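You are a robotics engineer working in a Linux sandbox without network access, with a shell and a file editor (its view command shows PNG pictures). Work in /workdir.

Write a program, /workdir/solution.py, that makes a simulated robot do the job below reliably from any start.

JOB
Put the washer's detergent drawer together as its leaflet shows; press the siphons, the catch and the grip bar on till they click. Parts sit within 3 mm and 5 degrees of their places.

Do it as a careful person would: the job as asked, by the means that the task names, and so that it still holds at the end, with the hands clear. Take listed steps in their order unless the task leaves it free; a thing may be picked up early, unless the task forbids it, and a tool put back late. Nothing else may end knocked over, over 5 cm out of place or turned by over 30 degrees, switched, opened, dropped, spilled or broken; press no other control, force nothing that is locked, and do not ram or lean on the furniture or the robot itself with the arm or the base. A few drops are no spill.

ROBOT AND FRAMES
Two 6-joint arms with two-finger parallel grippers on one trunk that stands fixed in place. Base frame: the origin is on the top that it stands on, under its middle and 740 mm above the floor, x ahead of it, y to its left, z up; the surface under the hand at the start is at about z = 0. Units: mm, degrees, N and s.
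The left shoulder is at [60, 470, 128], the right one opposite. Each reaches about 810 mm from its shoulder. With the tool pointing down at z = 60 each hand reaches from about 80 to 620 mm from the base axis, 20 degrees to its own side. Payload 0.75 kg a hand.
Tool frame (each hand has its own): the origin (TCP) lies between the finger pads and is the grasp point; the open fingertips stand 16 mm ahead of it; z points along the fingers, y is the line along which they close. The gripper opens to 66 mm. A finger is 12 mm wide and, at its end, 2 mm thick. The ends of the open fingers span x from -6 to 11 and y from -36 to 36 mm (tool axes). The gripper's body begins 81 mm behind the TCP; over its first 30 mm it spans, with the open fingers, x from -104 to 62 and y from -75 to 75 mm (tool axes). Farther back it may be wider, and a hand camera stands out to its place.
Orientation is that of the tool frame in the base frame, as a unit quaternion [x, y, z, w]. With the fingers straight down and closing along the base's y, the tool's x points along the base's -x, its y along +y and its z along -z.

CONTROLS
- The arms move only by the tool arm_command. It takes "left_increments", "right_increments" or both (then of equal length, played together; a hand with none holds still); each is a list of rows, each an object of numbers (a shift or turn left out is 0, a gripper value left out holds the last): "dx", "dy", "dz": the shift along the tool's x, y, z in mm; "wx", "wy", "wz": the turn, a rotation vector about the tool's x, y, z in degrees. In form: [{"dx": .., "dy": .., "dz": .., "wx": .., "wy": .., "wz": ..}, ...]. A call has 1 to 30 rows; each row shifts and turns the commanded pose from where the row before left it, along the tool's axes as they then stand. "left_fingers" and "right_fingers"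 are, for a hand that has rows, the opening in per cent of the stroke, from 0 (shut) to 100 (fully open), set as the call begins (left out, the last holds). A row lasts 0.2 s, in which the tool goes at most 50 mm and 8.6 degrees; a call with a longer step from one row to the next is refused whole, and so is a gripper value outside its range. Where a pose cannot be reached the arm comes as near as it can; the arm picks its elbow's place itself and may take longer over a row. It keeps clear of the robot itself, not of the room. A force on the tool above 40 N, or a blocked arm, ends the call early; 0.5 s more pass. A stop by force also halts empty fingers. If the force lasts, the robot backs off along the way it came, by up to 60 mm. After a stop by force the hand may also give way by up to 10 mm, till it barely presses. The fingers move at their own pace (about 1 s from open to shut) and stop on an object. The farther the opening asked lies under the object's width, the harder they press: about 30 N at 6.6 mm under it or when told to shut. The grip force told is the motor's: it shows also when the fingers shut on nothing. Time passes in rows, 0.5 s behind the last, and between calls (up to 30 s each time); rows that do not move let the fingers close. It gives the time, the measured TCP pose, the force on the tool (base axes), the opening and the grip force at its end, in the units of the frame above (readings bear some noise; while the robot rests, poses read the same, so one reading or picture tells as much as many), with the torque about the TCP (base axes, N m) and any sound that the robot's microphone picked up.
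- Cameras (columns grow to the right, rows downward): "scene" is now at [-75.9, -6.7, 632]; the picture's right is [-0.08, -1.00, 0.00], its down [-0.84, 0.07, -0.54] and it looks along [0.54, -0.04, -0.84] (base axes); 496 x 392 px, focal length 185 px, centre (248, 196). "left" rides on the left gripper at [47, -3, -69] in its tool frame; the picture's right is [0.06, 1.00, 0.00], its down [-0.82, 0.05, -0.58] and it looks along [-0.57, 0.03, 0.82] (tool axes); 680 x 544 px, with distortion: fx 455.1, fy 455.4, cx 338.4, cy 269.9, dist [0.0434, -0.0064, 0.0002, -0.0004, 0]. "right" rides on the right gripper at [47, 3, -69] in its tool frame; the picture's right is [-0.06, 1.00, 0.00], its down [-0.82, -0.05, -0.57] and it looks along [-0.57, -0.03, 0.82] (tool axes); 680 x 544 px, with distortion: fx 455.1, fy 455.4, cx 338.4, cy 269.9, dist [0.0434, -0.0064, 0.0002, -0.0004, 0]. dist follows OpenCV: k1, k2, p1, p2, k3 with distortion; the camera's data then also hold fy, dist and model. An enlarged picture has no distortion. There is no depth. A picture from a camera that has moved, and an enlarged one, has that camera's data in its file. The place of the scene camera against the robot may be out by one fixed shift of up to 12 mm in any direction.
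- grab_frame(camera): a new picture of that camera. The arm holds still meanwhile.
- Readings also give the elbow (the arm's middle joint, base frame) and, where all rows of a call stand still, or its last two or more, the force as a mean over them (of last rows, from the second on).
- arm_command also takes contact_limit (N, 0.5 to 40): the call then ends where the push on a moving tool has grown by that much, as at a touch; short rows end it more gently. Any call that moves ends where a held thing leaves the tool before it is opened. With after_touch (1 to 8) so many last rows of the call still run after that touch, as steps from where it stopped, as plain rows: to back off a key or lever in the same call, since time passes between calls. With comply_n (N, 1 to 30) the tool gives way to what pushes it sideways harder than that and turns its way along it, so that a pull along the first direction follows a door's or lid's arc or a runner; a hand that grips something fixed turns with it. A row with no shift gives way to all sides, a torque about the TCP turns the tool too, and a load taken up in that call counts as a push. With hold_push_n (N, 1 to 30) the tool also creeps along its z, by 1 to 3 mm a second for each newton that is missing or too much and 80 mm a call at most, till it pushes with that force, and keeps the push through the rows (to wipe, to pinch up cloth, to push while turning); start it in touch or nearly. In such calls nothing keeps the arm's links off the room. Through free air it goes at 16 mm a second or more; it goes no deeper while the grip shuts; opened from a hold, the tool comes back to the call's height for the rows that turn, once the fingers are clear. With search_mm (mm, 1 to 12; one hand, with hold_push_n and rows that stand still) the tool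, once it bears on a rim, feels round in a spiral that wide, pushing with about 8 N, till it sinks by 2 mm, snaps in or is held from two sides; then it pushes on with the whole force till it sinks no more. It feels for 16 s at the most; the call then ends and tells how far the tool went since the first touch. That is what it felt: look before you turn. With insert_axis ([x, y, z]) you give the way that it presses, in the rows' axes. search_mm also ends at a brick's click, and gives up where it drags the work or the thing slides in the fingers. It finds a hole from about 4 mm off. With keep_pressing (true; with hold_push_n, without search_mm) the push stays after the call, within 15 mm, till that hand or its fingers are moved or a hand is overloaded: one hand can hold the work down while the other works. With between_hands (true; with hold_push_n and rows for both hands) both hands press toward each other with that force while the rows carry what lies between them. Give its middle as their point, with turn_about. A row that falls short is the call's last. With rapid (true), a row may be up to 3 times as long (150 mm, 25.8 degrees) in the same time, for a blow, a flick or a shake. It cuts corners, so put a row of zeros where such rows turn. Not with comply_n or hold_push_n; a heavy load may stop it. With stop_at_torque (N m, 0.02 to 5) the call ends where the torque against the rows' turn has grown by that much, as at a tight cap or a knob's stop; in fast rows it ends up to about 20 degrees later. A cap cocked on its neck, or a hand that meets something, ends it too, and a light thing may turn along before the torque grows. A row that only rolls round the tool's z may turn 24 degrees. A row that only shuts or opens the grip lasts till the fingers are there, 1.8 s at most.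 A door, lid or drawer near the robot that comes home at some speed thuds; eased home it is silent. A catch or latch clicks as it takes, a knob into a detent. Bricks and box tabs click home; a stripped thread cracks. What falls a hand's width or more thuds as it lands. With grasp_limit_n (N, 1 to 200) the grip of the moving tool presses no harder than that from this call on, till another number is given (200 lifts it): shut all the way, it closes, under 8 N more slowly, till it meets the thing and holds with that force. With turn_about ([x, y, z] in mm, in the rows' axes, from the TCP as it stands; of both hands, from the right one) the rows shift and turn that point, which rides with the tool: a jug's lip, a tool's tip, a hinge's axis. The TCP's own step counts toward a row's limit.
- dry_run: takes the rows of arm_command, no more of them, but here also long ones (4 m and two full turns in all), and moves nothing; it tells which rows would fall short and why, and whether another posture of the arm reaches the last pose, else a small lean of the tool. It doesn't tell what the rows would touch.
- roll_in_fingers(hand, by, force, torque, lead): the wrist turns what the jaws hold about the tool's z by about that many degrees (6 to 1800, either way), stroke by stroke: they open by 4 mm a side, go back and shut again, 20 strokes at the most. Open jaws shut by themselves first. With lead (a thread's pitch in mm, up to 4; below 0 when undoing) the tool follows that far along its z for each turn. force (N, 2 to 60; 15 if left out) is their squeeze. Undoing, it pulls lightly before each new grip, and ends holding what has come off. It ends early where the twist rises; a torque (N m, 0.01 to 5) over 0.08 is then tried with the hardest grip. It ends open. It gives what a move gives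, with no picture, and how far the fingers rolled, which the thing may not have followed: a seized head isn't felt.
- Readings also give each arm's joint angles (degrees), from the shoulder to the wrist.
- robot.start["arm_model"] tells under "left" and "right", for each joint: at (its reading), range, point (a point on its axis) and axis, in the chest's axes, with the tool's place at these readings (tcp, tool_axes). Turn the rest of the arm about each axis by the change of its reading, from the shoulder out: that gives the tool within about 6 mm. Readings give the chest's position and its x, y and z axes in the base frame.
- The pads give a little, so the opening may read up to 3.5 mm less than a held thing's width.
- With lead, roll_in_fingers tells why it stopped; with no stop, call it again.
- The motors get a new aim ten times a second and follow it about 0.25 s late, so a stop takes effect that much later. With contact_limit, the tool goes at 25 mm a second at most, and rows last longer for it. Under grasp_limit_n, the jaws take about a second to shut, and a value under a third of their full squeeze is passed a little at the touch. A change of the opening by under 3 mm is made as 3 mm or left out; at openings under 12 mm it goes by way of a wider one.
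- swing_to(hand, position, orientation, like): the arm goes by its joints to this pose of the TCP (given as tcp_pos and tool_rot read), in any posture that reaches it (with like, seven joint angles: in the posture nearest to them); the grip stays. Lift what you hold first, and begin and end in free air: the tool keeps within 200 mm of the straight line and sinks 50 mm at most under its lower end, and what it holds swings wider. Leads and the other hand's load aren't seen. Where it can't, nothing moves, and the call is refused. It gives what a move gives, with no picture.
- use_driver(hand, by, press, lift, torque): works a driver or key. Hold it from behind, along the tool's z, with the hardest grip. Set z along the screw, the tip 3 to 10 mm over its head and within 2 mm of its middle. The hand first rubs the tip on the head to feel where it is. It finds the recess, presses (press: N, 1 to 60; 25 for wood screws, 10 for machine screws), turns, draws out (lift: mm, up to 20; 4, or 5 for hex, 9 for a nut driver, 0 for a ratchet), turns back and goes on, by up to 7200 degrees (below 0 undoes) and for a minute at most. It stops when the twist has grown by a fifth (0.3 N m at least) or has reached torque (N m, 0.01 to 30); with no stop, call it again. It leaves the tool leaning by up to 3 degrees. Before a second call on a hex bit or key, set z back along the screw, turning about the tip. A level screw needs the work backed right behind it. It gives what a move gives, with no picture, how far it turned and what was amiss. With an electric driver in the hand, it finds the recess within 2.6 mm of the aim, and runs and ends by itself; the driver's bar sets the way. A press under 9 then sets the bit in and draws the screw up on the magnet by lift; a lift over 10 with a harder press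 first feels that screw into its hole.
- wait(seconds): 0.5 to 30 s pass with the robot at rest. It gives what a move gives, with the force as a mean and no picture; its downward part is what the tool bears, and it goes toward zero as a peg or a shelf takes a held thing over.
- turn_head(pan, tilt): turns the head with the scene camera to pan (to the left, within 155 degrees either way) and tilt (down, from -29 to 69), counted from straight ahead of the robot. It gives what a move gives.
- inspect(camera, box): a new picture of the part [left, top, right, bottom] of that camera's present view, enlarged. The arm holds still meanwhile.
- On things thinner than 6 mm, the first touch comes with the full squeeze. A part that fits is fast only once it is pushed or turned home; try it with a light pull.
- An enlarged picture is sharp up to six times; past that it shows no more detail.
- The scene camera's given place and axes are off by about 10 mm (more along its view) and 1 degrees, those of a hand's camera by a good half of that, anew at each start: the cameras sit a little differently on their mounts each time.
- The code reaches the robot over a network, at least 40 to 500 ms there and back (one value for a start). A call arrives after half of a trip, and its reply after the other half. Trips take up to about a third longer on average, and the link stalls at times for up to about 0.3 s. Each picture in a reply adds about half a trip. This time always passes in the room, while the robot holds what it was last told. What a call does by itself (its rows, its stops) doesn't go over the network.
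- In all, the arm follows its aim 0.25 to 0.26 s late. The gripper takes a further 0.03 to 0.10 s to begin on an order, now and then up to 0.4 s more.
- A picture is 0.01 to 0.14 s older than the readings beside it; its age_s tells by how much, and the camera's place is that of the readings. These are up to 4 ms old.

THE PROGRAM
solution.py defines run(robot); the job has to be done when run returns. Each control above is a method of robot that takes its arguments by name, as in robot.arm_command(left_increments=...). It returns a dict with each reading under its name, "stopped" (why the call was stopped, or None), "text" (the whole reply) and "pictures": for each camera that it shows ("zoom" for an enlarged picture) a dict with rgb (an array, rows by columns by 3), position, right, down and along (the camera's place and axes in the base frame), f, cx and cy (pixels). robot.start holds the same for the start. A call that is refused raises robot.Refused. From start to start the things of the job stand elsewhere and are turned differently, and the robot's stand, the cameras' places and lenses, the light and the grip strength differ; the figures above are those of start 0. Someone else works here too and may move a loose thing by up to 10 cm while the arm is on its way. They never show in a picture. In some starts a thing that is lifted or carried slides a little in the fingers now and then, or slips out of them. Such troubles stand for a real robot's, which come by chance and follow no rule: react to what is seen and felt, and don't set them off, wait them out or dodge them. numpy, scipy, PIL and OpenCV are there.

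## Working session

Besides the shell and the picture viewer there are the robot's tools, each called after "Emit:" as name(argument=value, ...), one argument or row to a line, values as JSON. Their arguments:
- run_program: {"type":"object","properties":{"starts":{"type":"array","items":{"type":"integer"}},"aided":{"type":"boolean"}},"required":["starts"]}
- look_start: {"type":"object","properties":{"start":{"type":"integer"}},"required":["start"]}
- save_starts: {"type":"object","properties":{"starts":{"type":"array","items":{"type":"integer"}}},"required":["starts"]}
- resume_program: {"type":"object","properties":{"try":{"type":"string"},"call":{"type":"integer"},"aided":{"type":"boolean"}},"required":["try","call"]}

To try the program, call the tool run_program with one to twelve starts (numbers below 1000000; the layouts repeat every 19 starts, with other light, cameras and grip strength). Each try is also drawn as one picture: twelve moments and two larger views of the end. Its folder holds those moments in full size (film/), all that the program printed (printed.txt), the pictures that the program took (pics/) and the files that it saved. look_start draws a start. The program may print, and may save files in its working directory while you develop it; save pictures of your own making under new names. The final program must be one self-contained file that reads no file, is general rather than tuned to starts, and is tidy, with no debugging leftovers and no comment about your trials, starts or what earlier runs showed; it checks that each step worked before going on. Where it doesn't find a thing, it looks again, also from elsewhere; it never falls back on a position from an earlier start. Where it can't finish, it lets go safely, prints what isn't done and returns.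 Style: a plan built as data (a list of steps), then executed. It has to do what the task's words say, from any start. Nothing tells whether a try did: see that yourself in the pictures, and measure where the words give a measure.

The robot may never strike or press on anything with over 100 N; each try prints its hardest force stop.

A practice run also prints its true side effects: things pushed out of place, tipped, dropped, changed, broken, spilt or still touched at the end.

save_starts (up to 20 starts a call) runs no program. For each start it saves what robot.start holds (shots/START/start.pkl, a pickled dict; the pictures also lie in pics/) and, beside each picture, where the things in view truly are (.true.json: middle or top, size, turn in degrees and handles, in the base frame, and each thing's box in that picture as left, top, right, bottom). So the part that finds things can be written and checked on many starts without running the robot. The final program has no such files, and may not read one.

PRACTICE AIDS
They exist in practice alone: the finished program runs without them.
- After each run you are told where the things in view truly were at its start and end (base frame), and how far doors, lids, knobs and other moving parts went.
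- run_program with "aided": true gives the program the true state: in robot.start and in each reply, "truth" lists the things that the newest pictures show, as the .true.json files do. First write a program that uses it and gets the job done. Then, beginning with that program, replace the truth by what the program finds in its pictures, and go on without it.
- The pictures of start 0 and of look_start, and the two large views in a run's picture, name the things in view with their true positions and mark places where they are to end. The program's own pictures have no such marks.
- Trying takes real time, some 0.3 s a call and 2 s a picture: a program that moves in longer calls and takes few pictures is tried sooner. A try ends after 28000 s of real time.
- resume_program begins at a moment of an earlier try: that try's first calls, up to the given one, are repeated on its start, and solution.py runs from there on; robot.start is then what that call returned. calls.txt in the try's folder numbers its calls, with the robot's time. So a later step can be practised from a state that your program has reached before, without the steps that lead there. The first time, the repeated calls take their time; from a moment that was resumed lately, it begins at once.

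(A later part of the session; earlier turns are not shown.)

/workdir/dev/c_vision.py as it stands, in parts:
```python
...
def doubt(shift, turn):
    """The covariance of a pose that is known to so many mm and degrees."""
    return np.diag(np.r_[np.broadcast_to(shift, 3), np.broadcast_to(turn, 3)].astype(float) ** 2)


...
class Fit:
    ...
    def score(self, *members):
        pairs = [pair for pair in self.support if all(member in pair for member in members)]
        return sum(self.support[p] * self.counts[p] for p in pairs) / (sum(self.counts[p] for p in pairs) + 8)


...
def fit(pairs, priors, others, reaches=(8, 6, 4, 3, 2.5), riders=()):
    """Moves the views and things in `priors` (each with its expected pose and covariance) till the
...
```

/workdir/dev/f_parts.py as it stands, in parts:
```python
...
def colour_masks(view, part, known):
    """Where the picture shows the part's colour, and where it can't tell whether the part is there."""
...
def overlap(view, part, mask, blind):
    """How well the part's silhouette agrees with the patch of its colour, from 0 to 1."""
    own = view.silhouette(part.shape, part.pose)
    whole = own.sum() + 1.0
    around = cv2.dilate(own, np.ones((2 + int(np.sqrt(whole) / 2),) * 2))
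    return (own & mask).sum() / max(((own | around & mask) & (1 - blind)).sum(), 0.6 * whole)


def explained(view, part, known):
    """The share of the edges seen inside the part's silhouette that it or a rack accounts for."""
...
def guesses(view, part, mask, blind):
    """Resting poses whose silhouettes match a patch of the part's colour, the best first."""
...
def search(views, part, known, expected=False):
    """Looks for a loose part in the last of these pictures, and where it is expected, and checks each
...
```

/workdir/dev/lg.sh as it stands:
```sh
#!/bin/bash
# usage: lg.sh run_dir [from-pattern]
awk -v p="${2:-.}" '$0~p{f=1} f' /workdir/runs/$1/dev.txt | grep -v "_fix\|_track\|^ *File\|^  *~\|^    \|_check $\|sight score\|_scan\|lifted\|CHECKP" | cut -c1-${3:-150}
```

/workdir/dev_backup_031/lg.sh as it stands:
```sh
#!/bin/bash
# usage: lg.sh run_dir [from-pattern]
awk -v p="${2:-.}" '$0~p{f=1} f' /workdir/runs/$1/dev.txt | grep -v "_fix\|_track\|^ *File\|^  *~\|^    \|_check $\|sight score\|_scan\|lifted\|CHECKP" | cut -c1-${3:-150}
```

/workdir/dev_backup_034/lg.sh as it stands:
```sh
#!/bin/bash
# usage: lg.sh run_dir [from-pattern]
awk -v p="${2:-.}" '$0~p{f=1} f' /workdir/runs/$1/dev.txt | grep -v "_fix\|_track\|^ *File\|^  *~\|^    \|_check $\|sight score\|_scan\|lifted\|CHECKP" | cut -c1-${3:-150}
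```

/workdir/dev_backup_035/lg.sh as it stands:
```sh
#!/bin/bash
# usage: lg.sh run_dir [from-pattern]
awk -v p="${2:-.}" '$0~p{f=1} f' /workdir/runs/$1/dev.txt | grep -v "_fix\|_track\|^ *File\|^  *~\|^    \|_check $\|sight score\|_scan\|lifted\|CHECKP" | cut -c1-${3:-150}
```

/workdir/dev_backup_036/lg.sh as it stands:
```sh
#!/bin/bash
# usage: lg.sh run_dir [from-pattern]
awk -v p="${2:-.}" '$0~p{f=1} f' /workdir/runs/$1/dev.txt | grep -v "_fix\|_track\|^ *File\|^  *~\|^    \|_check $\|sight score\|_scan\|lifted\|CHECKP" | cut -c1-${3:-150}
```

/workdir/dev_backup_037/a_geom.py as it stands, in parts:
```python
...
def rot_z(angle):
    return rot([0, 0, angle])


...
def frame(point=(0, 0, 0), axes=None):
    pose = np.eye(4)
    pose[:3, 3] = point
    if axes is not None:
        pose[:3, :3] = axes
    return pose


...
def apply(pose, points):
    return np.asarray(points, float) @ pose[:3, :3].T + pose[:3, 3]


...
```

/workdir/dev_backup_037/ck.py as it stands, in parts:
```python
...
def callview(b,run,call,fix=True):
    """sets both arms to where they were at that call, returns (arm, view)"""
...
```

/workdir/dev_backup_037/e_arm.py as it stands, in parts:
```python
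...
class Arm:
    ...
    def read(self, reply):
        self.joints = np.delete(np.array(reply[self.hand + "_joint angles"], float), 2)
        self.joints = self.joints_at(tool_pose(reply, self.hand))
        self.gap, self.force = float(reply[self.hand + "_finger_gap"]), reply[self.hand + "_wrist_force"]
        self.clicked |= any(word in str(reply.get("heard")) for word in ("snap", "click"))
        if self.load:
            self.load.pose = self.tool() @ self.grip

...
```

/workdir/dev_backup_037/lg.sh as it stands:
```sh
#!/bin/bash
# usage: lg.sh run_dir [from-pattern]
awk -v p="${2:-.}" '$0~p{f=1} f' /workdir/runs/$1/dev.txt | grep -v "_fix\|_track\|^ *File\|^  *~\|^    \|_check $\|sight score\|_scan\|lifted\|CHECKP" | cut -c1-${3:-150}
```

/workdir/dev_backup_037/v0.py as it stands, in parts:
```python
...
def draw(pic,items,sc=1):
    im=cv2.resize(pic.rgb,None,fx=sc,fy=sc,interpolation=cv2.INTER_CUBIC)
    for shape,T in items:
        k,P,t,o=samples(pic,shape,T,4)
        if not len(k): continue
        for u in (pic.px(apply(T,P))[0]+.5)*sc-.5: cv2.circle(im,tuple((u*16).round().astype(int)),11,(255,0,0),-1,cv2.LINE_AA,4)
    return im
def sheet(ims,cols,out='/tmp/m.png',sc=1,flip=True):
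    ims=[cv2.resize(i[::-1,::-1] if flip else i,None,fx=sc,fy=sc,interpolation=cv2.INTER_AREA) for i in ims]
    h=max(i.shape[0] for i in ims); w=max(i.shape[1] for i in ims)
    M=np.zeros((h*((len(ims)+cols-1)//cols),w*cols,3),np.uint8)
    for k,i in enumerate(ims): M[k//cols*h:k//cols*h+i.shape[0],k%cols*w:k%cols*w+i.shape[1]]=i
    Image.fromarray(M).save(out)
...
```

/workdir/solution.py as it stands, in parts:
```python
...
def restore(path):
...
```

View /workdir/runs/038_start84/film.png

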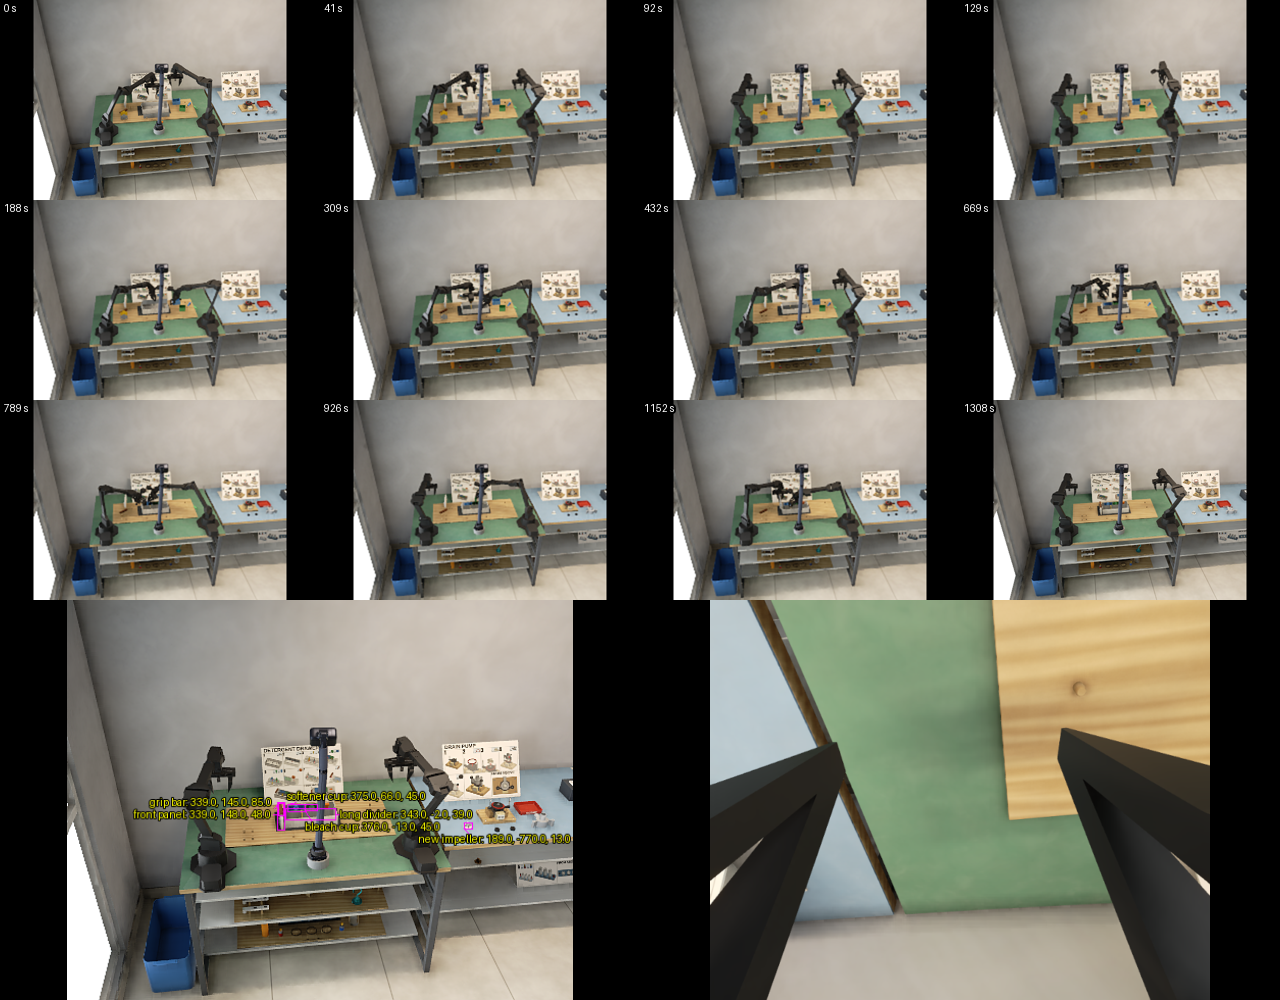

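```bash
cd /workdir && dev/lg.sh 038_start84 "STEP front panel" 210 | head -50; grep -n "scan" runs/038_start84/dev.txt
```

```text
[487 1087s] STEP front panel
[490 1094s] v222_locate score=0.69 moved=[-1.13 -1.18 -5.5 0.98 -0.79 -0.34] at=[145.7 286.6 48.9]
[492 1099s] v224_locate score=0.70 moved=[0.98 1.35 2.11 -0.02 -0.67 0.41] at=[144.6 285.4 43.4]
[492 1099s] plan part=front panel hand=left final=True leans=(9.63 10.00) width=14 joints=[53.4 14.8 99.1 -10.1 60.1 60.4]
[498 1122s] v226_pregrasp score=0.67 all=0.72 colour=0.89 n=201 moved=[0.44 0.07 1.45 -0.33 -0.40 0.05] arm=[0.24 -0.06 -0.39]
[504 1134s] gripped gap=13.20 width=14 miss=[0.75 -0.05 -0.20 0.22 -0.42 -0.03] after=[0.82 -0.05 0.19 0.33 -0.54 -0.04]
[511 1148s] widetrack score=0.57 before=0.57 moved=[0.54 0.33 -1.65 0.46 -0.48 0.14]
[511 1148s] tracked moved=[0.54 0.32 -1.64 0.44 -0.49 0.14]
[511 1148s]   at miss=[-1.08 0.01 -69.7 -1.04 -0.24 -68.5] pressed=5.22 force=1.10
[515 1154s] tracked moved=[0.00 0.18 -0.02 0.34 0.05 0.29]
[515 1154s]   at miss=[-0.02 0.23 -57.3 -0.00 0.08 -57.4] pressed=6.89 force=3.10
[518 1162s] tracked moved=[-0.02 0.35 0.01 0.63 0.02 0.38]
[518 1162s]   at miss=[0.14 -0.35 -52.6 0.09 0.01 -53.6] pressed=6.17 force=1.80
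[521 1170s] tracked moved=[0.00 0.52 -0.08 1.03 -0.03 0.39]
[521 1170s]   at miss=[0.31 -0.33 -50.5 0.36 -0.69 -51.0] pressed=7.40 force=1.30
[524 1177s] tracked moved=[-0.10 0.12 0.03 0.17 0.00 0.52]
[524 1177s]   at miss=[-0.12 0.45 -47.7 -0.08 0.15 -47.0] pressed=7.53 force=0.90
[527 1185s] tracked moved=[-0.05 0.29 -0.06 0.51 -0.04 0.57]
[527 1185s]   at miss=[0.62 0.30 -44.5 0.65 0.13 -44.3] pressed=7.89 force=1.70
[530 1192s] tracked moved=[0.34 0.09 -0.83 0.22 0.19 0.58]
[530 1192s]   at miss=[-0.23 0.67 -0.70 -0.06 -0.51 -0.76] pressed=9.70 force=3.70
[537 1202s] v241_check score=0.85 loose=-0.06 off=[-0.85 1.12 0.21 0.01 0.08 0.44]
[537 1202s] STEP grip bar
[540 1209s] v244_locate score=0.89 moved=[1.36 1.92 -1.51 -4.32 4.26 0.61] at=[4.59 315.0 15.5]
[543 1216s] v246_locate score=0.83 moved=[-2.53 -1.85 1.13 -1.57 -1.02 -2.08] at=[5.9 316.9 14.0]
[543 1216s] plan part=grip bar hand=left final=True leans=(10.73 9.92) width=16 joints=[53.4 13.5 97.8 -9.9 62.8 60.4]
[548 1235s] v248_pregrasp score=0.89 all=0.86 colour=0.95 n=92 moved=[0.13 0.33 1.85 0.11 -0.40 -0.10] arm=[-0.45 0.46 0.38]
[555 1248s] gripped gap=15.10 width=16 miss=[0.28 -0.39 -0.43 -0.24 -0.44 -0.01] after=[0.92 -0.62 0.48 -0.24 -0.18 -0.07]
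[562 1262s] tracked moved=[1.46 0.23 0.32 -0.57 0.26 0.28]
[562 1262s]   at miss=[-1.82 0.98 -24.9 -1.70 0.35 -24.0] pressed=1.80 force=1.30
[566 1269s] tracked moved=[-0.09 0.23 0.23 -0.38 0.14 0.36]
[566 1269s]   at miss=[0.80 0.42 -9.7 0.69 1.03 -9.8] pressed=6.87 force=3.00
[569 1276s] tracked moved=[-0.13 0.23 0.17 -0.39 0.08 0.37]
[569 1276s]   at miss=[0.56 -0.56 -3.96 0.58 -0.71 -4.33] pressed=4.67 force=3.10
[571 1281s] push n=9 force=(-0.10 -0.60 12.30) at=[0.79 145.2 85.1] gap=15.10
[572 1283s] SOUND heard: snap
[572 1283s] push n=16 force=(1.90 -3.10 18.60) at=[1.23 145.4 84.1] gap=15.10
[573 1285s] push n=22 force=(7.40 -7.80 27.60) at=[1.13 145.4 84.0] gap=15.10
[581 1297s] v255_check score=0.84 loose=-0.04 off=[-0.31 -0.09 -0.19 -0.30 -0.05 -0.06]
12:[25 68s] v010_scan 
14:[27 74s] v012_scan 
16:[29 80s] v014_scan 
18:[31 86s] v016_scan 
26:[42 116s] v022_scan 
28:[44 123s] v024_scan 
30:[46 129s] v026_scan 
32:[48 136s] v028_scan 
```

```bash
cd /workdir && python3 dev/sm.py 038 2>&1 | head -100
```

```text
== 038_start81 [586 1286s] CH
  survey           s s s s s s s s
  long divider     @43 L.70 L.82 P(l,20/20) p.91 G-1.3 58~55 51 45 46 44 42 43 42 43 RETRY 57 51 48 47 43 42 38 4~0 0 C.87[0.8 0.5]
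  liquid flap      @123 L.77 L.73 P(l,10/10) p.86 G-0.9 63 51 48 45 41 4 0 C.86[1.3 0.3]
  short divider    @170 L.81 L.83 P(l,40/40) p.83 G-0.9 58 50 44 39 4 0 C.86[0.9 0.4]
  softener cup     @216 L.86 L.86 P(r,50/50) p.88 G-0.9 60 48 40 22 11 7 2 -0 C.79[1.1 0.2]
  bleach cup       @265 L.89 L.88 P(r,14/30) p.84 G-0.9 w 63 54 49 48 46 44 19 12 9 5 2 0 C.74[0.5 0.1]
  softener siphon  @325 L.78 L.80 P(r*,0/0) p.85 G-1.6 L.69 L.83 P(l,41/40) p.76 G-1.6 48 35 30 27 +9 <snap> +16 +22 C.74[0.2 0.6]
  bleach siphon    @399 L.81 L.80 P(r,42/40) p.80 G-1.6 48 35 28 23 +9 <snap> +16 +22 C.83[0.1 0.1]
  release catch    @445 L.81 L.81 P(r,49/40) p.76 G-1.2 26 14 10 3 +9 <snap> +16 +22 C.75[0.7 0.4]
  front panel      @492 L.84 L.79 P(l,10/10) p.80 G-0.9 67 57 52 50 49 47 6 0 C.91[0.6 0.1]
  grip bar         @540 L.72 L.82 P(l,1/0) p.86 G-1.0 26 13 8 4 <snap> +9 +16 C.83[0.1 1.2]
== 038_start82 [559 1274s] CH
  survey           s s s s s s s s
  long divider     @47 L.75 L.77 P(l,30/30) p.87 G-1.1 65 50 48 46~35 40 4 -1 C.84[0.5 0.7]
  liquid flap      @92 L.77 L.71 P(l,20/20) p.76 G-0.8 65 50 48 46 44 39 3 0 C.75[1.4 0.3]
  short divider    @140 L.81 L.80 P(l,40/40) p.66 G-1.1 56 50 43 37 4 0 C.82[0.2 0.4]
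  softener cup     @188 L.88 L.89 P(r,40/40) p.77 G-0.9 56~52 48 46 46 41 27 13 8 1 C.82[0.7 0.1]
  bleach cup       @245 L.87 L.88 P(r,30/30) p.81 G-0.9 63 52 44 20 14 9 2 0 C.72[1.0 0.2]
  softener siphon  @297 L.83 L.74 P(r,42/40) p.86 G-1.5 45 35 28 24 +9 +16 <snap> +22 C.83[0.1 0.3]
  bleach siphon    @341 L.71 L.81 P(r,40/50) p.87 G-1.6 46 34 30 26 +9 <snap> +16 +22 C.89[0.1 0.3]
  release catch    @392 L.85 L.81 P(r*,1/0) p.65 G0.0 L.83 L.78 P(r,49/40) p.61 G-1.2 28 16 10 8 +9 <snap> +16 +22 C.76[0.6 0.4]
  front panel      @465 L.72 L.74 P(l,0/0) p.75 G-1.0 w 64 55 50 48 44 5 0 C.91[0.4 0.2]
  grip bar         @512 L.87 L.85 P(l,10/10) p.76 G-0.9 22 14 11 8 4 +9 <snap> +16 +22 C.80[0.2 1.1]
== 038_start83 [589 1273s] CH
  survey           s s s s s s s s
  long divider     @43 L.73 L.83 P(l,20/20) p.83 G-1.0 61 52 46 42 38 4~-2 C.85[0.5 0.4]
  liquid flap      @87 L.76 L.71 P(l,0/0) p.80 G-0.7 57 57 48 44 37 7 1(15N) C.78[1.0 0.4]
  short divider    @133 L.79 L.83 P(l,40/40) p.80 G-1.0 63 52 46 46 47 47 48 RETRY 59 50 46 47 47 46 43 40 3 0 C.85[0.6 0.4]
  softener cup     @208 L.85 L.87 P(r,30/30) p.82 G-1.0 59 53 49 43 31 15 6 2 0 C.80[1.1 0.1]
  bleach cup       @262 L.85 L.89 P(r,20/20) p.88 G-1.0 63 48 49 w 45 46 24 12 7 2 1 C.77[0.5 0.1]
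  softener siphon  @317 L.81 L.84 P(r*,30/0) p.90 G-1.5 L.85 L.84 P(r,41/40) p.73 G-1.5 48 34 25 +9 +16 <snap> +22 C.72[0.1 0.2]
  bleach siphon    @383 L.68 L.75 P(r,42/40) p.86 G-1.5 43 35 30 26 +9 +16 <snap> +22 C.83[0.1 0.2]
  release catch    @429 L.84 L.81 P(r*,9/10) p.81 G-1.0 L.86 L.79 P(r,49/40) p.76 G-1.0 24 16 10 7 +9 <snap> +16 +22 C.83[0.6 0.2]
  front panel      @500 L.80 L.77 P(l,0/0) p.88 G-0.7 63 52 46~49 46 4 0 C.91[0.5 0.1]
  grip bar         @546 L.89 L.88 P(l,10/10) p.84 G-0.9 22 11 7 2 +9 +16 <snap> +22 C.85[0.2 0.9]
== 038_start84 [581 1297s] CH
  survey           s s s s s s s s
  long divider     @49 L.71 L.84 P(l,20/20) p.89 G-1.1 61 52 45 41 3 0 C.87[0.7 0.4]
  liquid flap      @91 L.78 L.69 P(l,0/0) p.83 G-0.8 66 52 48 48 48 49 49 RETRY 61 52 50 49 47 45 43 40 2 0 C.86[0.5 0.1]
  short divider    @168 L.79 L.81 P(l,40/40) p.86 G-0.9 63 52 46 42 37 3 -0 C.88[0.5 0.3]
  softener cup     @214 L.83 L.88 P(r,30/30) p.81 G-0.9 61 47 43 30 21 11 8 2 0 C.78[1.0 0.1]
  bleach cup       @267 L.87 L.90 P(r,20/20) p.81 G-0.9 63 48 44 32 18 12 10 6 2 -0 C.72[0.5 0.1]
  softener siphon  @321 L.60 L.82 P(r,40/40) p.83 G-1.5 44 34 28 23 +9 <snap> +16 +22 C.86[0.1 0.1]
  bleach siphon    @368 L.74 L.71 P(r*,10/20) p.88 G-1.5 L.74 L.75 P(r,40/40) p.84 G-1.5 45 33 29 25 +9 +16 <snap> +22 C.83[0.0 0.3]
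  release catch    @441 L.80 L.73 P(r,60/30) p.84 G-1.1 26 15 10 6 +9 <snap> +16 +22 C.77[0.7 0.9]
  front panel      @487 L.69 L.70 P(l,10/10) p.67 G-0.8 w 70 57 53 50 48 44 1 C.85[1.1 0.4]
  grip bar         @537 L.89 L.83 P(l,11/10) p.89 G-0.9 25 10 4 +9 <snap> +16 +22 C.84[0.3 0.3]
== 038_start85 [531 1186s] CH
  survey           s s s s s s s s
  long divider     @43 L.71 L.86 P(r,30/30) p.89 G-1.1 62 51 45 40 4 -0 C.84[0.5 0.6]
  liquid flap      @86 L.75 L.72 P(l,10/10) p.80 G-0.8 62 53 46 43 39 2~6 -1 C.75[1.3 0.3]
  short divider    @133 L.83 L.84 P(l,40/40) p.83 G-1.1 65 49 40 6 -0 C.86[0.8 0.6]
  softener cup     @173 L.84 L.88 P(r,50/50) p.91 G-0.8 56 52 44 19 8 5 1 C.74[1.0 0.1]
  bleach cup       @222 L.82 L.88 P(r,30/30) p.83 G-0.8 63 51 47 43 28 14 8 2 -0 C.71[1.1 0.1]
  softener siphon  @274 L.75 L.78 P(r,42/40) p.67 G-1.4 45 35 34 30 30 26 +9 <snap> +16 +22 C.69[0.1 0.2]
  bleach siphon    @326 L.81 L.80 P(r,30/50) p.83 G-1.4 48 36 29 24 +9 <snap> +16 +22 C.85[0.1 0.2]
  release catch    @371 L.82 L.79 P(r,40/40) p.81 G-1.2 26 15 10 5 +9 <snap> +16 +22 C.80[0.5 0.3]
  front panel      @416 L.85 L.81 P(l,10/10) p.81 G-0.8 67 55 51 46 1 0 C.87[0.6 0.1]
  grip bar         @462 L.84 L.81 P(l,10/10) p.88 G-16.0 
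     !@482 SETBACK why=the fingers didn't close on the grip bar as they should
       L.00 s L.87 L.85 P(l,10/10) p.90 G-0.9 24 13 6 1 +9 <snap> +16 +22 C.81[0.2 0.6]
== 038_start86 [595 1412s] CH
  survey           s s s s s s s s
  long divider     @43 L.69 L.74 P(l,30/30) p.83 G-1.0 63 50 46 43 39 1 C.88[0.7 0.4]
  liquid flap      @85 L.78 L.75 P(l,10/10) p.79 G-1.0 64 52 45 42 40 2 -0 C.81[0.5 0.2]
  short divider    @130 L.76 L.79 P(l,40/40) p.85 G-1.0 60 51 43 39 5 1 C.89[1.3 0.1]
  softener cup     @176 L.82 L.86 P(r,45/50) p.88 G-1.0 64 53 45 42 19 12 9 2 0 C.79[0.8 0.2]
  bleach cup       @233 L.88 L.86 P(r,30/30) p.82 G-1.0 63 49 48 46 48 47 49 47 RETRY 57 54 46 44 17 12 9 2 0 C.71[0.7 0.1]
  softener siphon  @311 L.78 L.78 P(r,33/50) p.70 G-1.4 44 34 27 24 +9 +16 <snap> +22 C.74[0.1 0.1]
  bleach siphon    @360 L.53 L.76 L.80 P(r,59/40) p.68 G-1.4 43 34 27 +9 <snap> +16 +22 C.76[0.1 0.1]
  release catch    @411 L.81 L.80 P(l*,39/50) p.69 G-1.1 L.84 L.84 P(r,10/10) p.88 G-1.1 32 18 11 8 +9 <snap> +16 +22 C.74[0.5 0.6]
  front panel      @483 L.77 L.76 P(l,10/10) p.78 G-0.7 66 55 53 53 53 52 52 RETRY 66 58 55 51 47 1 0 C.87[0.7 0.1]
  grip bar         @552 L.85 L.84 P(l,10/10) p.89 G-0.7 24 12 6 1 +9 <snap> +16 +22 C.84[0.2 1.1]
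== 038_start87 [520 1183s] CH
  survey           s s s s s s s s
  long divider     @45 L.71 L.77 P(r,30/30) p.78 G-1.2 63 52 45 42 38 2 -0 C.86[0.7 0.4]
  liquid flap      @88 L.78 L.71 P(l,10/10) p.76 G-0.9 67 51 45 41 14 0 C.83[0.5 0.2]
  short divider    @132 L.82 L.82 P(l,40/40) p.88 G-0.9 62 49 38 8 -0 C.90[0.6 0.1]
  softener cup     @174 L.82 L.85 P(r,40/40) p.75 G-0.9 64 52 48 47 42 20 16 9 4 3 0 C.83[0.7 0.2]
  bleach cup       @235 L.87 L.91 P(r,30/30) p.85 G-0.9 64 53 49 46 43 16 9 9 0 C.80[0.8 0.2]
  softener siphon  @288 L.81 L.84 P(r,40/40) p.87 G-1.4 48 35 28 22 +9 +16 <snap> +22 C.87[0.1 0.2]
  bleach siphon    @335 L.86 L.83 P(r,40/50) p.89 G-1.4 46 34 28 25 +9 <snap> +16 +22 C.89[0.1 0.3]
  release catch    @380 L.85 L.83 P(r,49/40) p.68 G-1.3 20 14 9 +9 <snap> +16 +22 C.72[0.8 0.5]
  front panel      @426 L.82 L.89 P(l,10/10) p.85 G-1.0 66 56 54 52 49 47 1 0 C.90[0.4 0.2]
  grip bar         @475 L.84 L.82 P(l,12/10) p.87 G-0.9 26 12 6 3 +9 <snap> +16 +22 C.87[0.1 0.8]
== 038_start88 [559 1276s] CH
  survey           s s s s s s s s
  long divider     @43 L.76 L.78 P(l,30/30) p.85 G-1.2 63 51 45 41 39 1 -0 C.85[0.4 0.5]
  liquid flap      @88 L.77 L.67 P(l,20/20) p.87 G-0.8 66 52 45 41 3 -0 C.79[1.0 0.3]
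  short divider    @133 L.82 L.80 P(l,40/40) p.85 G-1.0 62 49 46 46 44 44 47 43 42 41 2 0 C.88[0.8 0.3]
  softener cup     @199 L.87 L.88 P(r,34/50) f.00 p.89 G-0.8 w 65 51 49 43 22 10 7 -0 C.87[0.7 0.2]
  bleach cup       @249 L.80 L.82 P(r,30/30) p.74 G-0.8 62 52 47 47 47 46 46 RETRY 60 53 45 41 20 10 10 5 3 0 C.74[0.9 0.2]
  softener siphon  @329 L.80 L.81 P(r,41/40) p.83 G-1.5 43 31 22 +9 +16 <snap> +22 C.85[0.1 0.6]
  bleach siphon    @373 L.75 L.80 P(r,42/30) p.82 G-1.5 44 35 31 28 23 +9 <snap> +16 +22 C.76[0.2 0.9]
  release catch    @422 L.83 L.81 P(r,36/40) p.82 G-1.2 23 15 w 10 w 6 +9 <snap> +16 +22 C.73[0.8 0.8]
  front panel      @468 L.75 L.88 P(l,10/10) p.84 G-0.8 66 57 52 49 45 2 0 C.86[0.3 0.1]
  grip bar         @516 L.75 L.80 P(l,11/10) p.88 G-0.8 25 12 7 3 +9 <snap> +16 +22 C.84[0.1 0.9]
== 038_start89 [554 1348s] CH
  survey           s s s s s s s s
```

```bash
cd /workdir && cat dev/mont.py; ls runs/038_start84/ | grep -E "v0(09|1[0-6])|v22[0-9]|v24[0-2]|v25[5-6]"; cd runs/038_start84; python3 /workdir/dev/mont.py /tmp/m.png 3 0 0.75 v010* v012* v014* v016* v222* v224* v226* v228* v242*
```

```text
import sys,glob
from PIL import Image, ImageDraw
# usage: mont.py out cols rot scale files...
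out=sys.argv[1]; cols=int(sys.argv[2]); rot=int(sys.argv[3]); sc=float(sys.argv[4]); fs=sys.argv[5:]
ims=[Image.open(f).convert('RGB').rotate(rot) for f in fs]
ims=[i.resize((int(i.width*sc),int(i.height*sc)),Image.LANCZOS) for i in ims]
w=max(i.width for i in ims); h=max(i.height for i in ims)
M=Image.new('RGB',(w*cols,h*((len(ims)+cols-1)//cols)))
for k,i in enumerate(ims):
    ImageDraw.Draw(i).text((3,3),fs[k].split('/')[-1],fill=(255,255,0))
    M.paste(i,((k%cols)*w,(k//cols)*h))
M.save(out)
v009_fix.jpg
v010_scan.jpg
v011_fix.jpg
v012_scan.jpg
v013_fix.jpg
v014_scan.jpg
v015_fix.jpg
v016_scan.jpg
v220_check.jpg
v221_fix.jpg
v222_locate.jpg
v223_fix.jpg
v224_locate.jpg
v225_fix.jpg
v226_pregrasp.jpg
v227_track.jpg
v228_track.jpg
v229_track.jpg
v240_track.jpg
v241_check.jpg
v242_check.jpg
v255_check.jpg
v256_check.jpg
```

View /tmp/m.png

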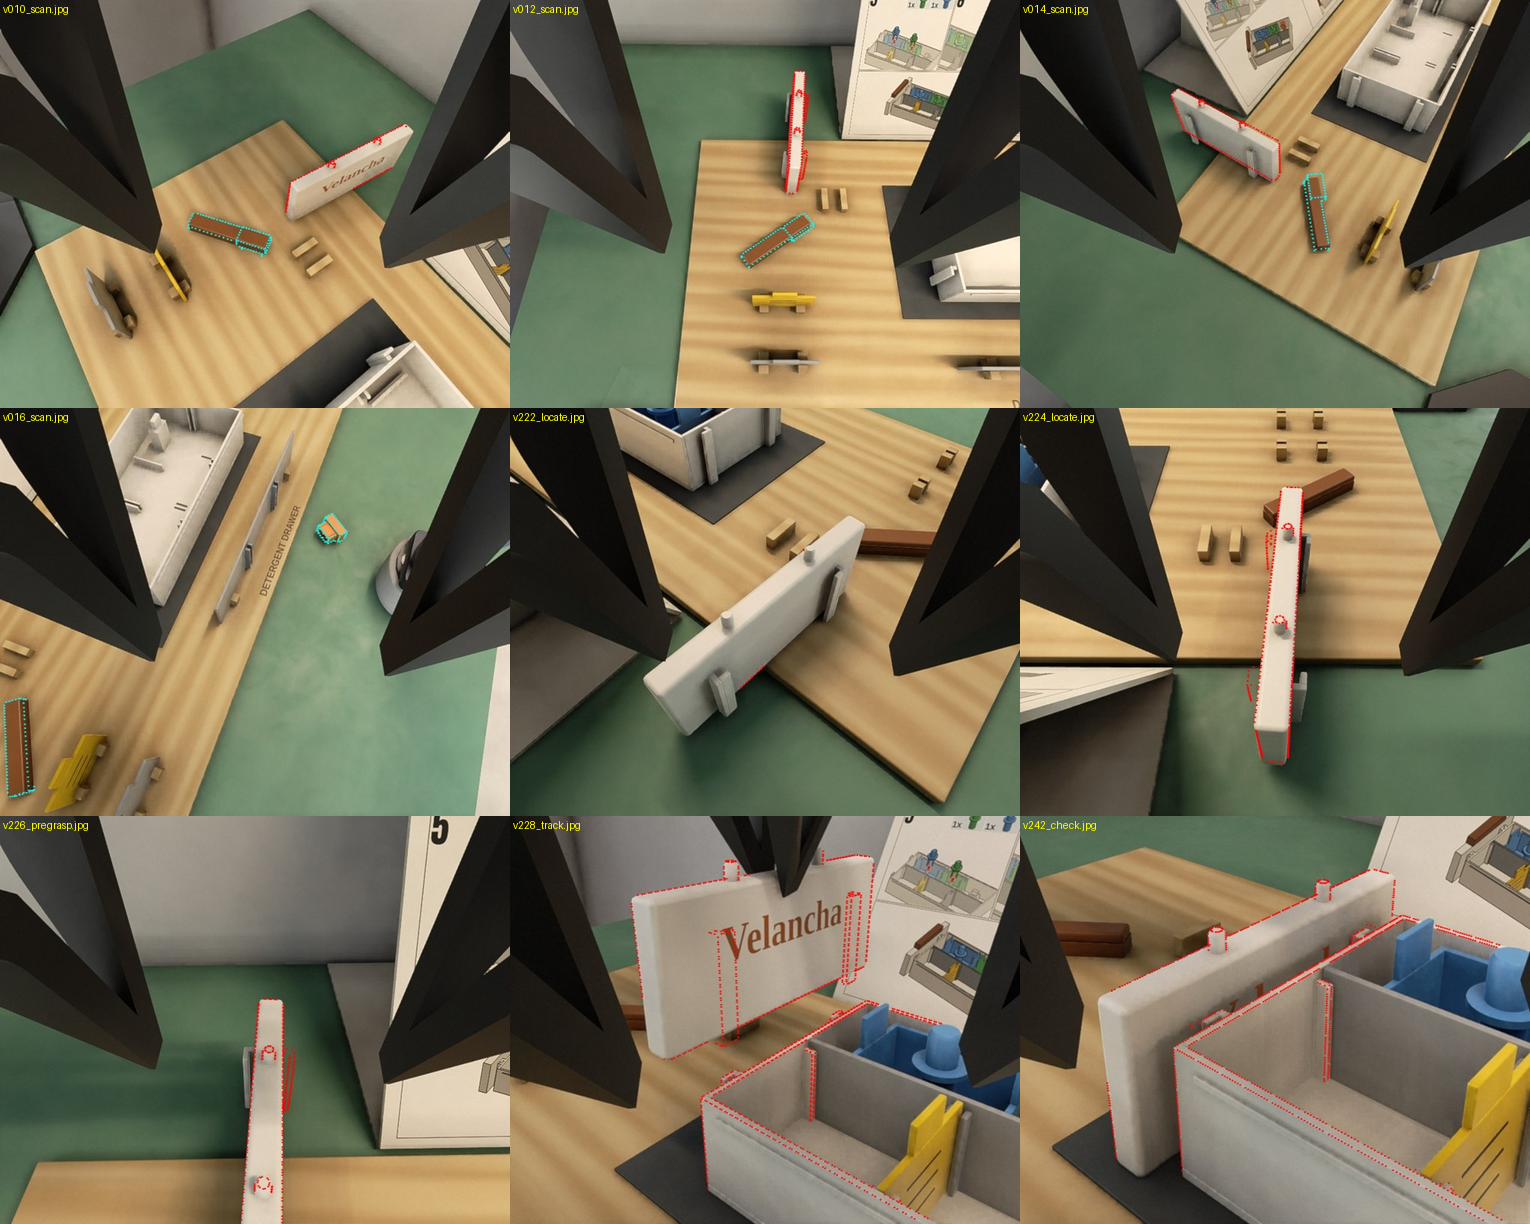

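```bash
cd /workdir && cat dev/ck.py; cat dev/off.py | head -60; cat /tmp/sv.py; grep -n "inspect" runs/038_start84/calls.txt | sed -n '1,20p'
```

```text
# offline: load a checkpoint
src="import os\n"+''.join(open(f).read() for f in sorted(__import__('glob').glob('/workdir/dev/[a-z]_*.py')))+open('/workdir/dev/devtail.txt').read()
exec(compile(src,'all','exec'))
exec(open('/workdir/dev/off.py').read().replace("for f in sorted(glob.glob('/workdir/dev/[a-z]_*.py')): exec(compile(open(f).read(),f,'exec'))",""))
DEV['robot']=None
def note(*a,**k): print(a[0],' '.join('%s=%s' % (x, fmt(y)) for x, y in k.items()))
def offview(b,arm,path):
    pic=loadpic(path); j=arm.joints_at(camera_pose(pic)@inv(arm.told_mount))
    arm.joints=inverse(arm.hand,camera_pose(pic)@inv(arm.told_mount))[0]; 
    return pic,arm.joints
def callpic(run,call):
    n=[int(l.split()[0]) for l in open(f'/workdir/runs/{run}/calls.txt') if 'inspect' in l]
    return sorted(glob.glob(f'/workdir/runs/{run}/pics/*_zoom.png'),key=lambda f:int(f.split('/')[-1].split('_')[0]))[n.index(call)]
def callview(b,run,call,fix=True):
    """sets both arms to where they were at that call, returns (arm, view)"""
    L=pickle.load(open(f'/workdir/runs/{run}/log.pkl','rb'))
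    e=[x for x in L if x[0]==call][0]; arm=b.arms[e[2]['camera']=='right']
    r=[x for x in L if x[0]<call and 'left_tcp_pos' in x[3]][-1][3]
    for a in b.arms: a.read(r)
    pic=loadpic(callpic(run,call)); j=arm.joints_at(camera_pose(pic)@inv(arm.told_mount))
    return arm,(b.fix(arm,pic,j) if fix else b.view(arm,j,pic))
# offline helpers
import json,glob,sys,pickle,time,os
from PIL import Image
for f in sorted(glob.glob('/workdir/dev/[a-z]_*.py')): exec(compile(open(f).read(),f,'exec'))
np.set_printoptions(precision=2,suppress=True,linewidth=200)
def loadpic(path):
    c=json.load(open(path[:-4]+'.json')); c={k:np.array(v) if isinstance(v,list) else v for k,v in c.items()}
    c['rgb']=np.array(Image.open(path).convert('RGB')); return c
def startmount(s,h):
    d=pickle.load(open(f'/workdir/shots/{s}/start.pkl','rb')); return inv(tool_pose(d,h))@camera_pose(d['pictures'][h])
def own_screens(M,gap=66,m=4): return [Screen(apply(inv(M),p),m) for p in hand_pieces(gap)[:4]]
def draw(view,things,sc=1,others=None):
    im=cv2.resize(view.rgb,None,fx=sc,fy=sc,interpolation=cv2.INTER_CUBIC)
    for t in things:
        s=view.samples(t,things if others is None else others,4,3000)
        for u in (view.project(apply(t.pose,s[:,0]))[0]+.5)*sc-.5: cv2.circle(im,tuple((u*16).round().astype(int)),11,(255,0,0) if t.colour not in('orange','brown') else (0,255,255),-1,cv2.LINE_AA,4)
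    return im
def sheet(ims,cols,out='/tmp/m.png',sc=1,flip=True,labels=None):
    ims=[cv2.resize(i[::-1,::-1] if flip else i,None,fx=sc,fy=sc,interpolation=cv2.INTER_AREA) for i in ims]
    h=max(i.shape[0] for i in ims); w=max(i.shape[1] for i in ims)
    M=np.zeros((h*((len(ims)+cols-1)//cols),w*cols,3),np.uint8)
    for k,i in enumerate(ims):
        if labels: cv2.putText(i,str(labels[k]),(3,14),0,.45,(255,255,0),1)
        M[k//cols*h:k//cols*h+i.shape[0],k%cols*w:k%cols*w+i.shape[1]]=i
    Image.fromarray(M).save(out)
def truth(s):
    d={}
    for c in ['scene','left','right']:
        for t in json.load(open(f'/workdir/shots/{s}/pics/000_{c}.true.json'))['things']: d[t['name']]=t
    return d
exec(open('/workdir/dev/ck.py').read())
import re
def note(*a,**k): pass
def one(run):
    s=int(run.split('start')[-1])
    if not os.path.exists(run+'/ck_survey.pkl'): return ''
    b=restore(run+'/ck_survey.pkl'); c1=DEV['calls']
    old={n:(p.pose,p.score) for n,p in b.parts.items()}
    loose=[p for p in b.parts.values() if p.name not in RACKS]
    for p in loose: p.lose()
    b.leaflet=Thing("leaflet", leaflet_shape(), "any", frame([160, 37 if s%19==7 else 10, 0], rot_y(30)))
    L=open(run+'/dev.txt').read().split('\n')
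    m=[int(re.match(r'\[(\d+)',l).group(1)) for l in L if '_scan ' in l]
    m=[c for c in m if c<=c1]
    for c in m: b.scan(callview(b,run.split('/')[-1],c)[1],loose)
    T=truth(s%19); o=np.array(T['drawer body']['centre'])*[1,1,0]-[0,3.5,0]
    out=''
    for p in loose:
        t=T.get(p.name); 
        e=lambda pose:'none' if pose is None else '?' if t is None else '%.0f'%norm((apply(pose,p.shape.middle)-(np.array(t['centre'])-o))[:2])
        out+=' | %s %.2f/%.2f %s/%s'%(p.name[:1]+p.name.split()[-1][:3],old[p.name][1],p.score,e(old[p.name][0]),e(p.pose))
    return '%d %d'%(s,s%19)+out
import multiprocessing as mp
with mp.Pool(2) as p:
    for r in p.imap(one,sorted(glob.glob('/workdir/runs/03[67]_start*'))): print(r,flush=True)
9:9 18.1 s inspect
11:11 24.1 s inspect
13:13 31.8 s inspect
15:15 40.9 s inspect
17:17 48.2 s inspect
19:19 51.5 s inspect
21:21 56.6 s inspect
23:23 62.8 s inspect
25:25 68.2 s inspect
27:27 74.3 s inspect
29:29 80.7 s inspect
31:31 86.5 s inspect
34:34 95.7 s inspect
36:36 99.0 s inspect
38:38 104.1 s inspect
40:40 110.3 s inspect
42:42 116.3 s inspect
44:44 123.0 s inspect
46:46 129.4 s inspect
48:48 136.2 s inspect
```

```bash
cd /workdir && cat > /tmp/p84.py <<'E'
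exec(open('/workdir/dev/ck.py').read())
run='038_start84'
b=restore(f'/workdir/runs/{run}/ck_release_catch.pkl'); p=b.parts['front panel']
print(p.pose,p.score)
_j=judge
def judge(views,part,known,masks):
    s=part.pose; r=_j(views,part,known,masks)
    res=fit([(v,part) for v in views],{part:(part.pose,doubt(1e-3,1e-3))},known,(2.5,))
    print('   judge %.2f'%r,'yaw %.0f'%np.degrees(np.arctan2(s[1,0],s[0,0])),'up',s[2,:3],'->',part.middle,'yaw %.0f'%np.degrees(np.arctan2(part.pose[1,0],part.pose[0,0])),part.pose[2,:3],'edges',[round(res.score(v),2) for v in views],'ov',[round(overlap(v,part,*masks[v]),2) for v in views],'ex',[round(explained(v,part,known),2) for v in views]); return r
views=[]
for c in (490,492):
    v=callview(b,run,c)[1]; views.append(v)
    masks={v:colour_masks(v,p,b.things) for v in views}
    for g in guesses(v,p,*masks[v])[:14]: print('  g %.2f'%g[0],g[1],apply(g[2],p.shape.middle),'yaw %.0f'%np.degrees(np.arctan2(g[2][1,0],g[2][0,0])))
    s,pose=search(views,p,b.things,True); p.pose=pose; print(s)
    p.pose=pose@frame(axes=rot_z(180)); print('rev'); judge(views,p,b.things,masks); p.pose=pose
E
python3 /tmp/p84.py
```

```text
[[  1.     0.08   0.03 144.78]
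 [ -0.08   1.     0.   290.05]
 [ -0.03  -0.     1.    11.88]
 [  0.     0.     0.     1.  ]] 0.767421209862521
fix score=0.81 off=[0.25 -0.86 0.44 0.20 -0.01 0.03]
  g 0.78 0 [148.76 284.04  46.  ] yaw -6
  g 0.78 0 [143.03 285.97  46.  ] yaw 0
  g 0.77 0 [142.07 291.9   46.  ] yaw 180
  g 0.77 0 [142.07 291.9   46.  ] yaw 174
  g 0.71 0 [144.72 283.99  46.  ] yaw -12
  g 0.70 0 [146.11 291.88  46.  ] yaw 168
  g 0.67 0 [142.07 291.9   46.  ] yaw -174
  g 0.66 0 [140.6  283.93  46.  ] yaw 6
  g 0.62 0 [146.4  282.01  46.  ] yaw -18
  g 0.61 0 [153.36 288.01  46.  ] yaw 162
  g 0.61 1 [141.47 265.68  19.5 ] yaw -6
  g 0.63 2 [141.79 262.1   21.74] yaw -6
  g 0.61 1 [138.04 258.53  19.5 ] yaw 174
  g 0.61 1 [142.19 270.29  19.5 ] yaw -12
   judge 0.69 yaw -4 up [-0.03 -0.    1.  ] -> [144.56 285.39  43.39] yaw -5 [-0.02  0.02  1.  ] edges [0.72] ov [np.float64(0.86)] ex [np.float64(0.26)]
   judge 0.66 yaw 180 up [0. 0. 1.] -> [144.01 292.7   44.17] yaw 176 [-0.01 -0.01  1.  ] edges [0.58] ov [np.float64(0.85)] ex [np.float64(0.4)]
   judge 0.40 yaw 6 up [0. 0. 1.] -> [144.18 284.34  45.5 ] yaw 5 [ 0.04 -0.04  1.  ] edges [0.18] ov [np.float64(0.7)] ex [np.float64(0.2)]
   judge 0.36 yaw 162 up [0. 0. 1.] -> [153.68 288.17  44.92] yaw 165 [-0.08  0.03  1.  ] edges [0.13] ov [np.float64(0.62)] ex [np.float64(0.3)]
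   judge 0.33 yaw -6 up [ 0. -1.  0.] -> [141.68 263.9   19.97] yaw -5 [ 0.01 -0.99  0.11] edges [0.13] ov [np.float64(0.59)] ex [np.float64(0.2)]
   judge 0.42 yaw -6 up [ 0.    0.98 -0.19] -> [142.42 265.29  21.09] yaw -5 [-0.03  0.98 -0.17] edges [0.33] ov [np.float64(0.65)] ex [np.float64(0.16)]
   judge 0.35 yaw 168 up [ 0. -1.  0.] -> [137.71 264.15  18.08] yaw 166 [ 0.06 -1.   -0.05] edges [0.13] ov [np.float64(0.61)] ex [np.float64(0.26)]
   judge 0.43 yaw -12 up [ 0.    0.98 -0.19] -> [144.12 266.19  19.08] yaw -3 [ 0.04  0.96 -0.26] edges [0.31] ov [np.float64(0.67)] ex [np.float64(0.18)]
   judge 0.32 yaw -18 up [ 0. -1.  0.] -> [141.01 274.02  18.39] yaw -22 [-0.04 -1.    0.  ] edges [0.11] ov [np.float64(0.58)] ex [np.float64(0.22)]
   judge 0.31 yaw 156 up [0.11 0.05 0.99] -> [167.81 284.7   46.87] yaw 158 [0.06 0.1  0.99] edges [0.1] ov [np.float64(0.53)] ex [np.float64(0.29)]
0.6850787451799782
rev
   judge 0.68 yaw 175 up [ 0.02 -0.02  1.  ] -> [145.54 292.51  43.88] yaw 175 [ 0.02 -0.01  1.  ] edges [0.6] ov [np.float64(0.86)] ex [np.float64(0.48)]
fix score=0.84 off=[0.32 -0.23 1.15 -0.09 -0.13 -0.05]
  g 0.66 0 [140.25 287.78  46.  ] yaw -6
  g 0.61 0 [130.17 295.94  46.  ] yaw 174
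  g 0.59 0 [126.71 293.28  46.  ] yaw 180
  g 0.54 0 [146.66 285.17  46.  ] yaw 0
  g 0.52 0 [115.91 290.63  46.  ] yaw -12
  g 0.50 0 [140.23 293.07  46.  ] yaw 168
  g 0.41 0 [126.72 290.54  46.  ] yaw -174
  g 0.40 0 [130.22 282.36  46.  ] yaw 6
  g 0.38 0 [123.17 293.33  46.  ] yaw -18
  g 0.38 0 [126.69 298.76  46.  ] yaw 162
  g 0.32 0 [220.   291.86  41.94] yaw 12
  g 0.32 0 [224.06 271.23  41.62] yaw 156
  g 0.32 0 [ 18.62 280.87  46.  ] yaw -168
  g 0.31 0 [220.11 268.92  41.88] yaw -24
   judge 0.70 yaw -5 up [-0.02  0.02  1.  ] -> [145.54 286.75  45.5 ] yaw -4 [-0.01  0.02  1.  ] edges [0.53, 0.68] ov [np.float64(0.85), np.float64(0.77)] ex [np.float64(0.24), np.float64(0.6)]
   judge 0.52 yaw 174 up [0. 0. 1.] -> [130.02 294.94  46.81] yaw 176 [ 0.   -0.01  1.  ] edges [0.25, 0.6] ov [np.float64(0.68), np.float64(0.73)] ex [np.float64(0.28), np.float64(0.49)]
0.7040987632507107
rev
   judge 0.70 yaw 176 up [ 0.01 -0.02  1.  ] -> [147.7  293.17  47.18] yaw 176 [-0.  0.  1.] edges [0.48, 0.67] ov [np.float64(0.86), np.float64(0.74)] ex [np.float64(0.47), np.float64(0.67)]
```

```bash
cd /workdir && cat >> /tmp/p84.py <<'E'
ims=[]
for pose in (p.pose,p.pose@frame(axes=rot_z(180))):
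    p.pose=pose; judge(views,p,b.things,masks)
    ims+=[draw(v,[p],1.5,b.things)[150:800,150:900] for v in views]
sheet(ims,2)
E
python3 /tmp/p84.py | tail -2
```

```text
   judge 0.70 yaw -4 up [-0.01  0.02  1.  ] -> [145.61 286.74  45.68] yaw -4 [-0.    0.02  1.  ] edges [0.55, 0.68] ov [np.float64(0.85), np.float64(0.77)] ex [np.float64(0.25), np.float64(0.59)]
   judge 0.70 yaw 176 up [ 0.01 -0.02  1.  ] -> [147.7  293.17  47.18] yaw 176 [-0.  0.  1.] edges [0.48, 0.67] ov [np.float64(0.86), np.float64(0.74)] ex [np.float64(0.47), np.float64(0.67)]
```

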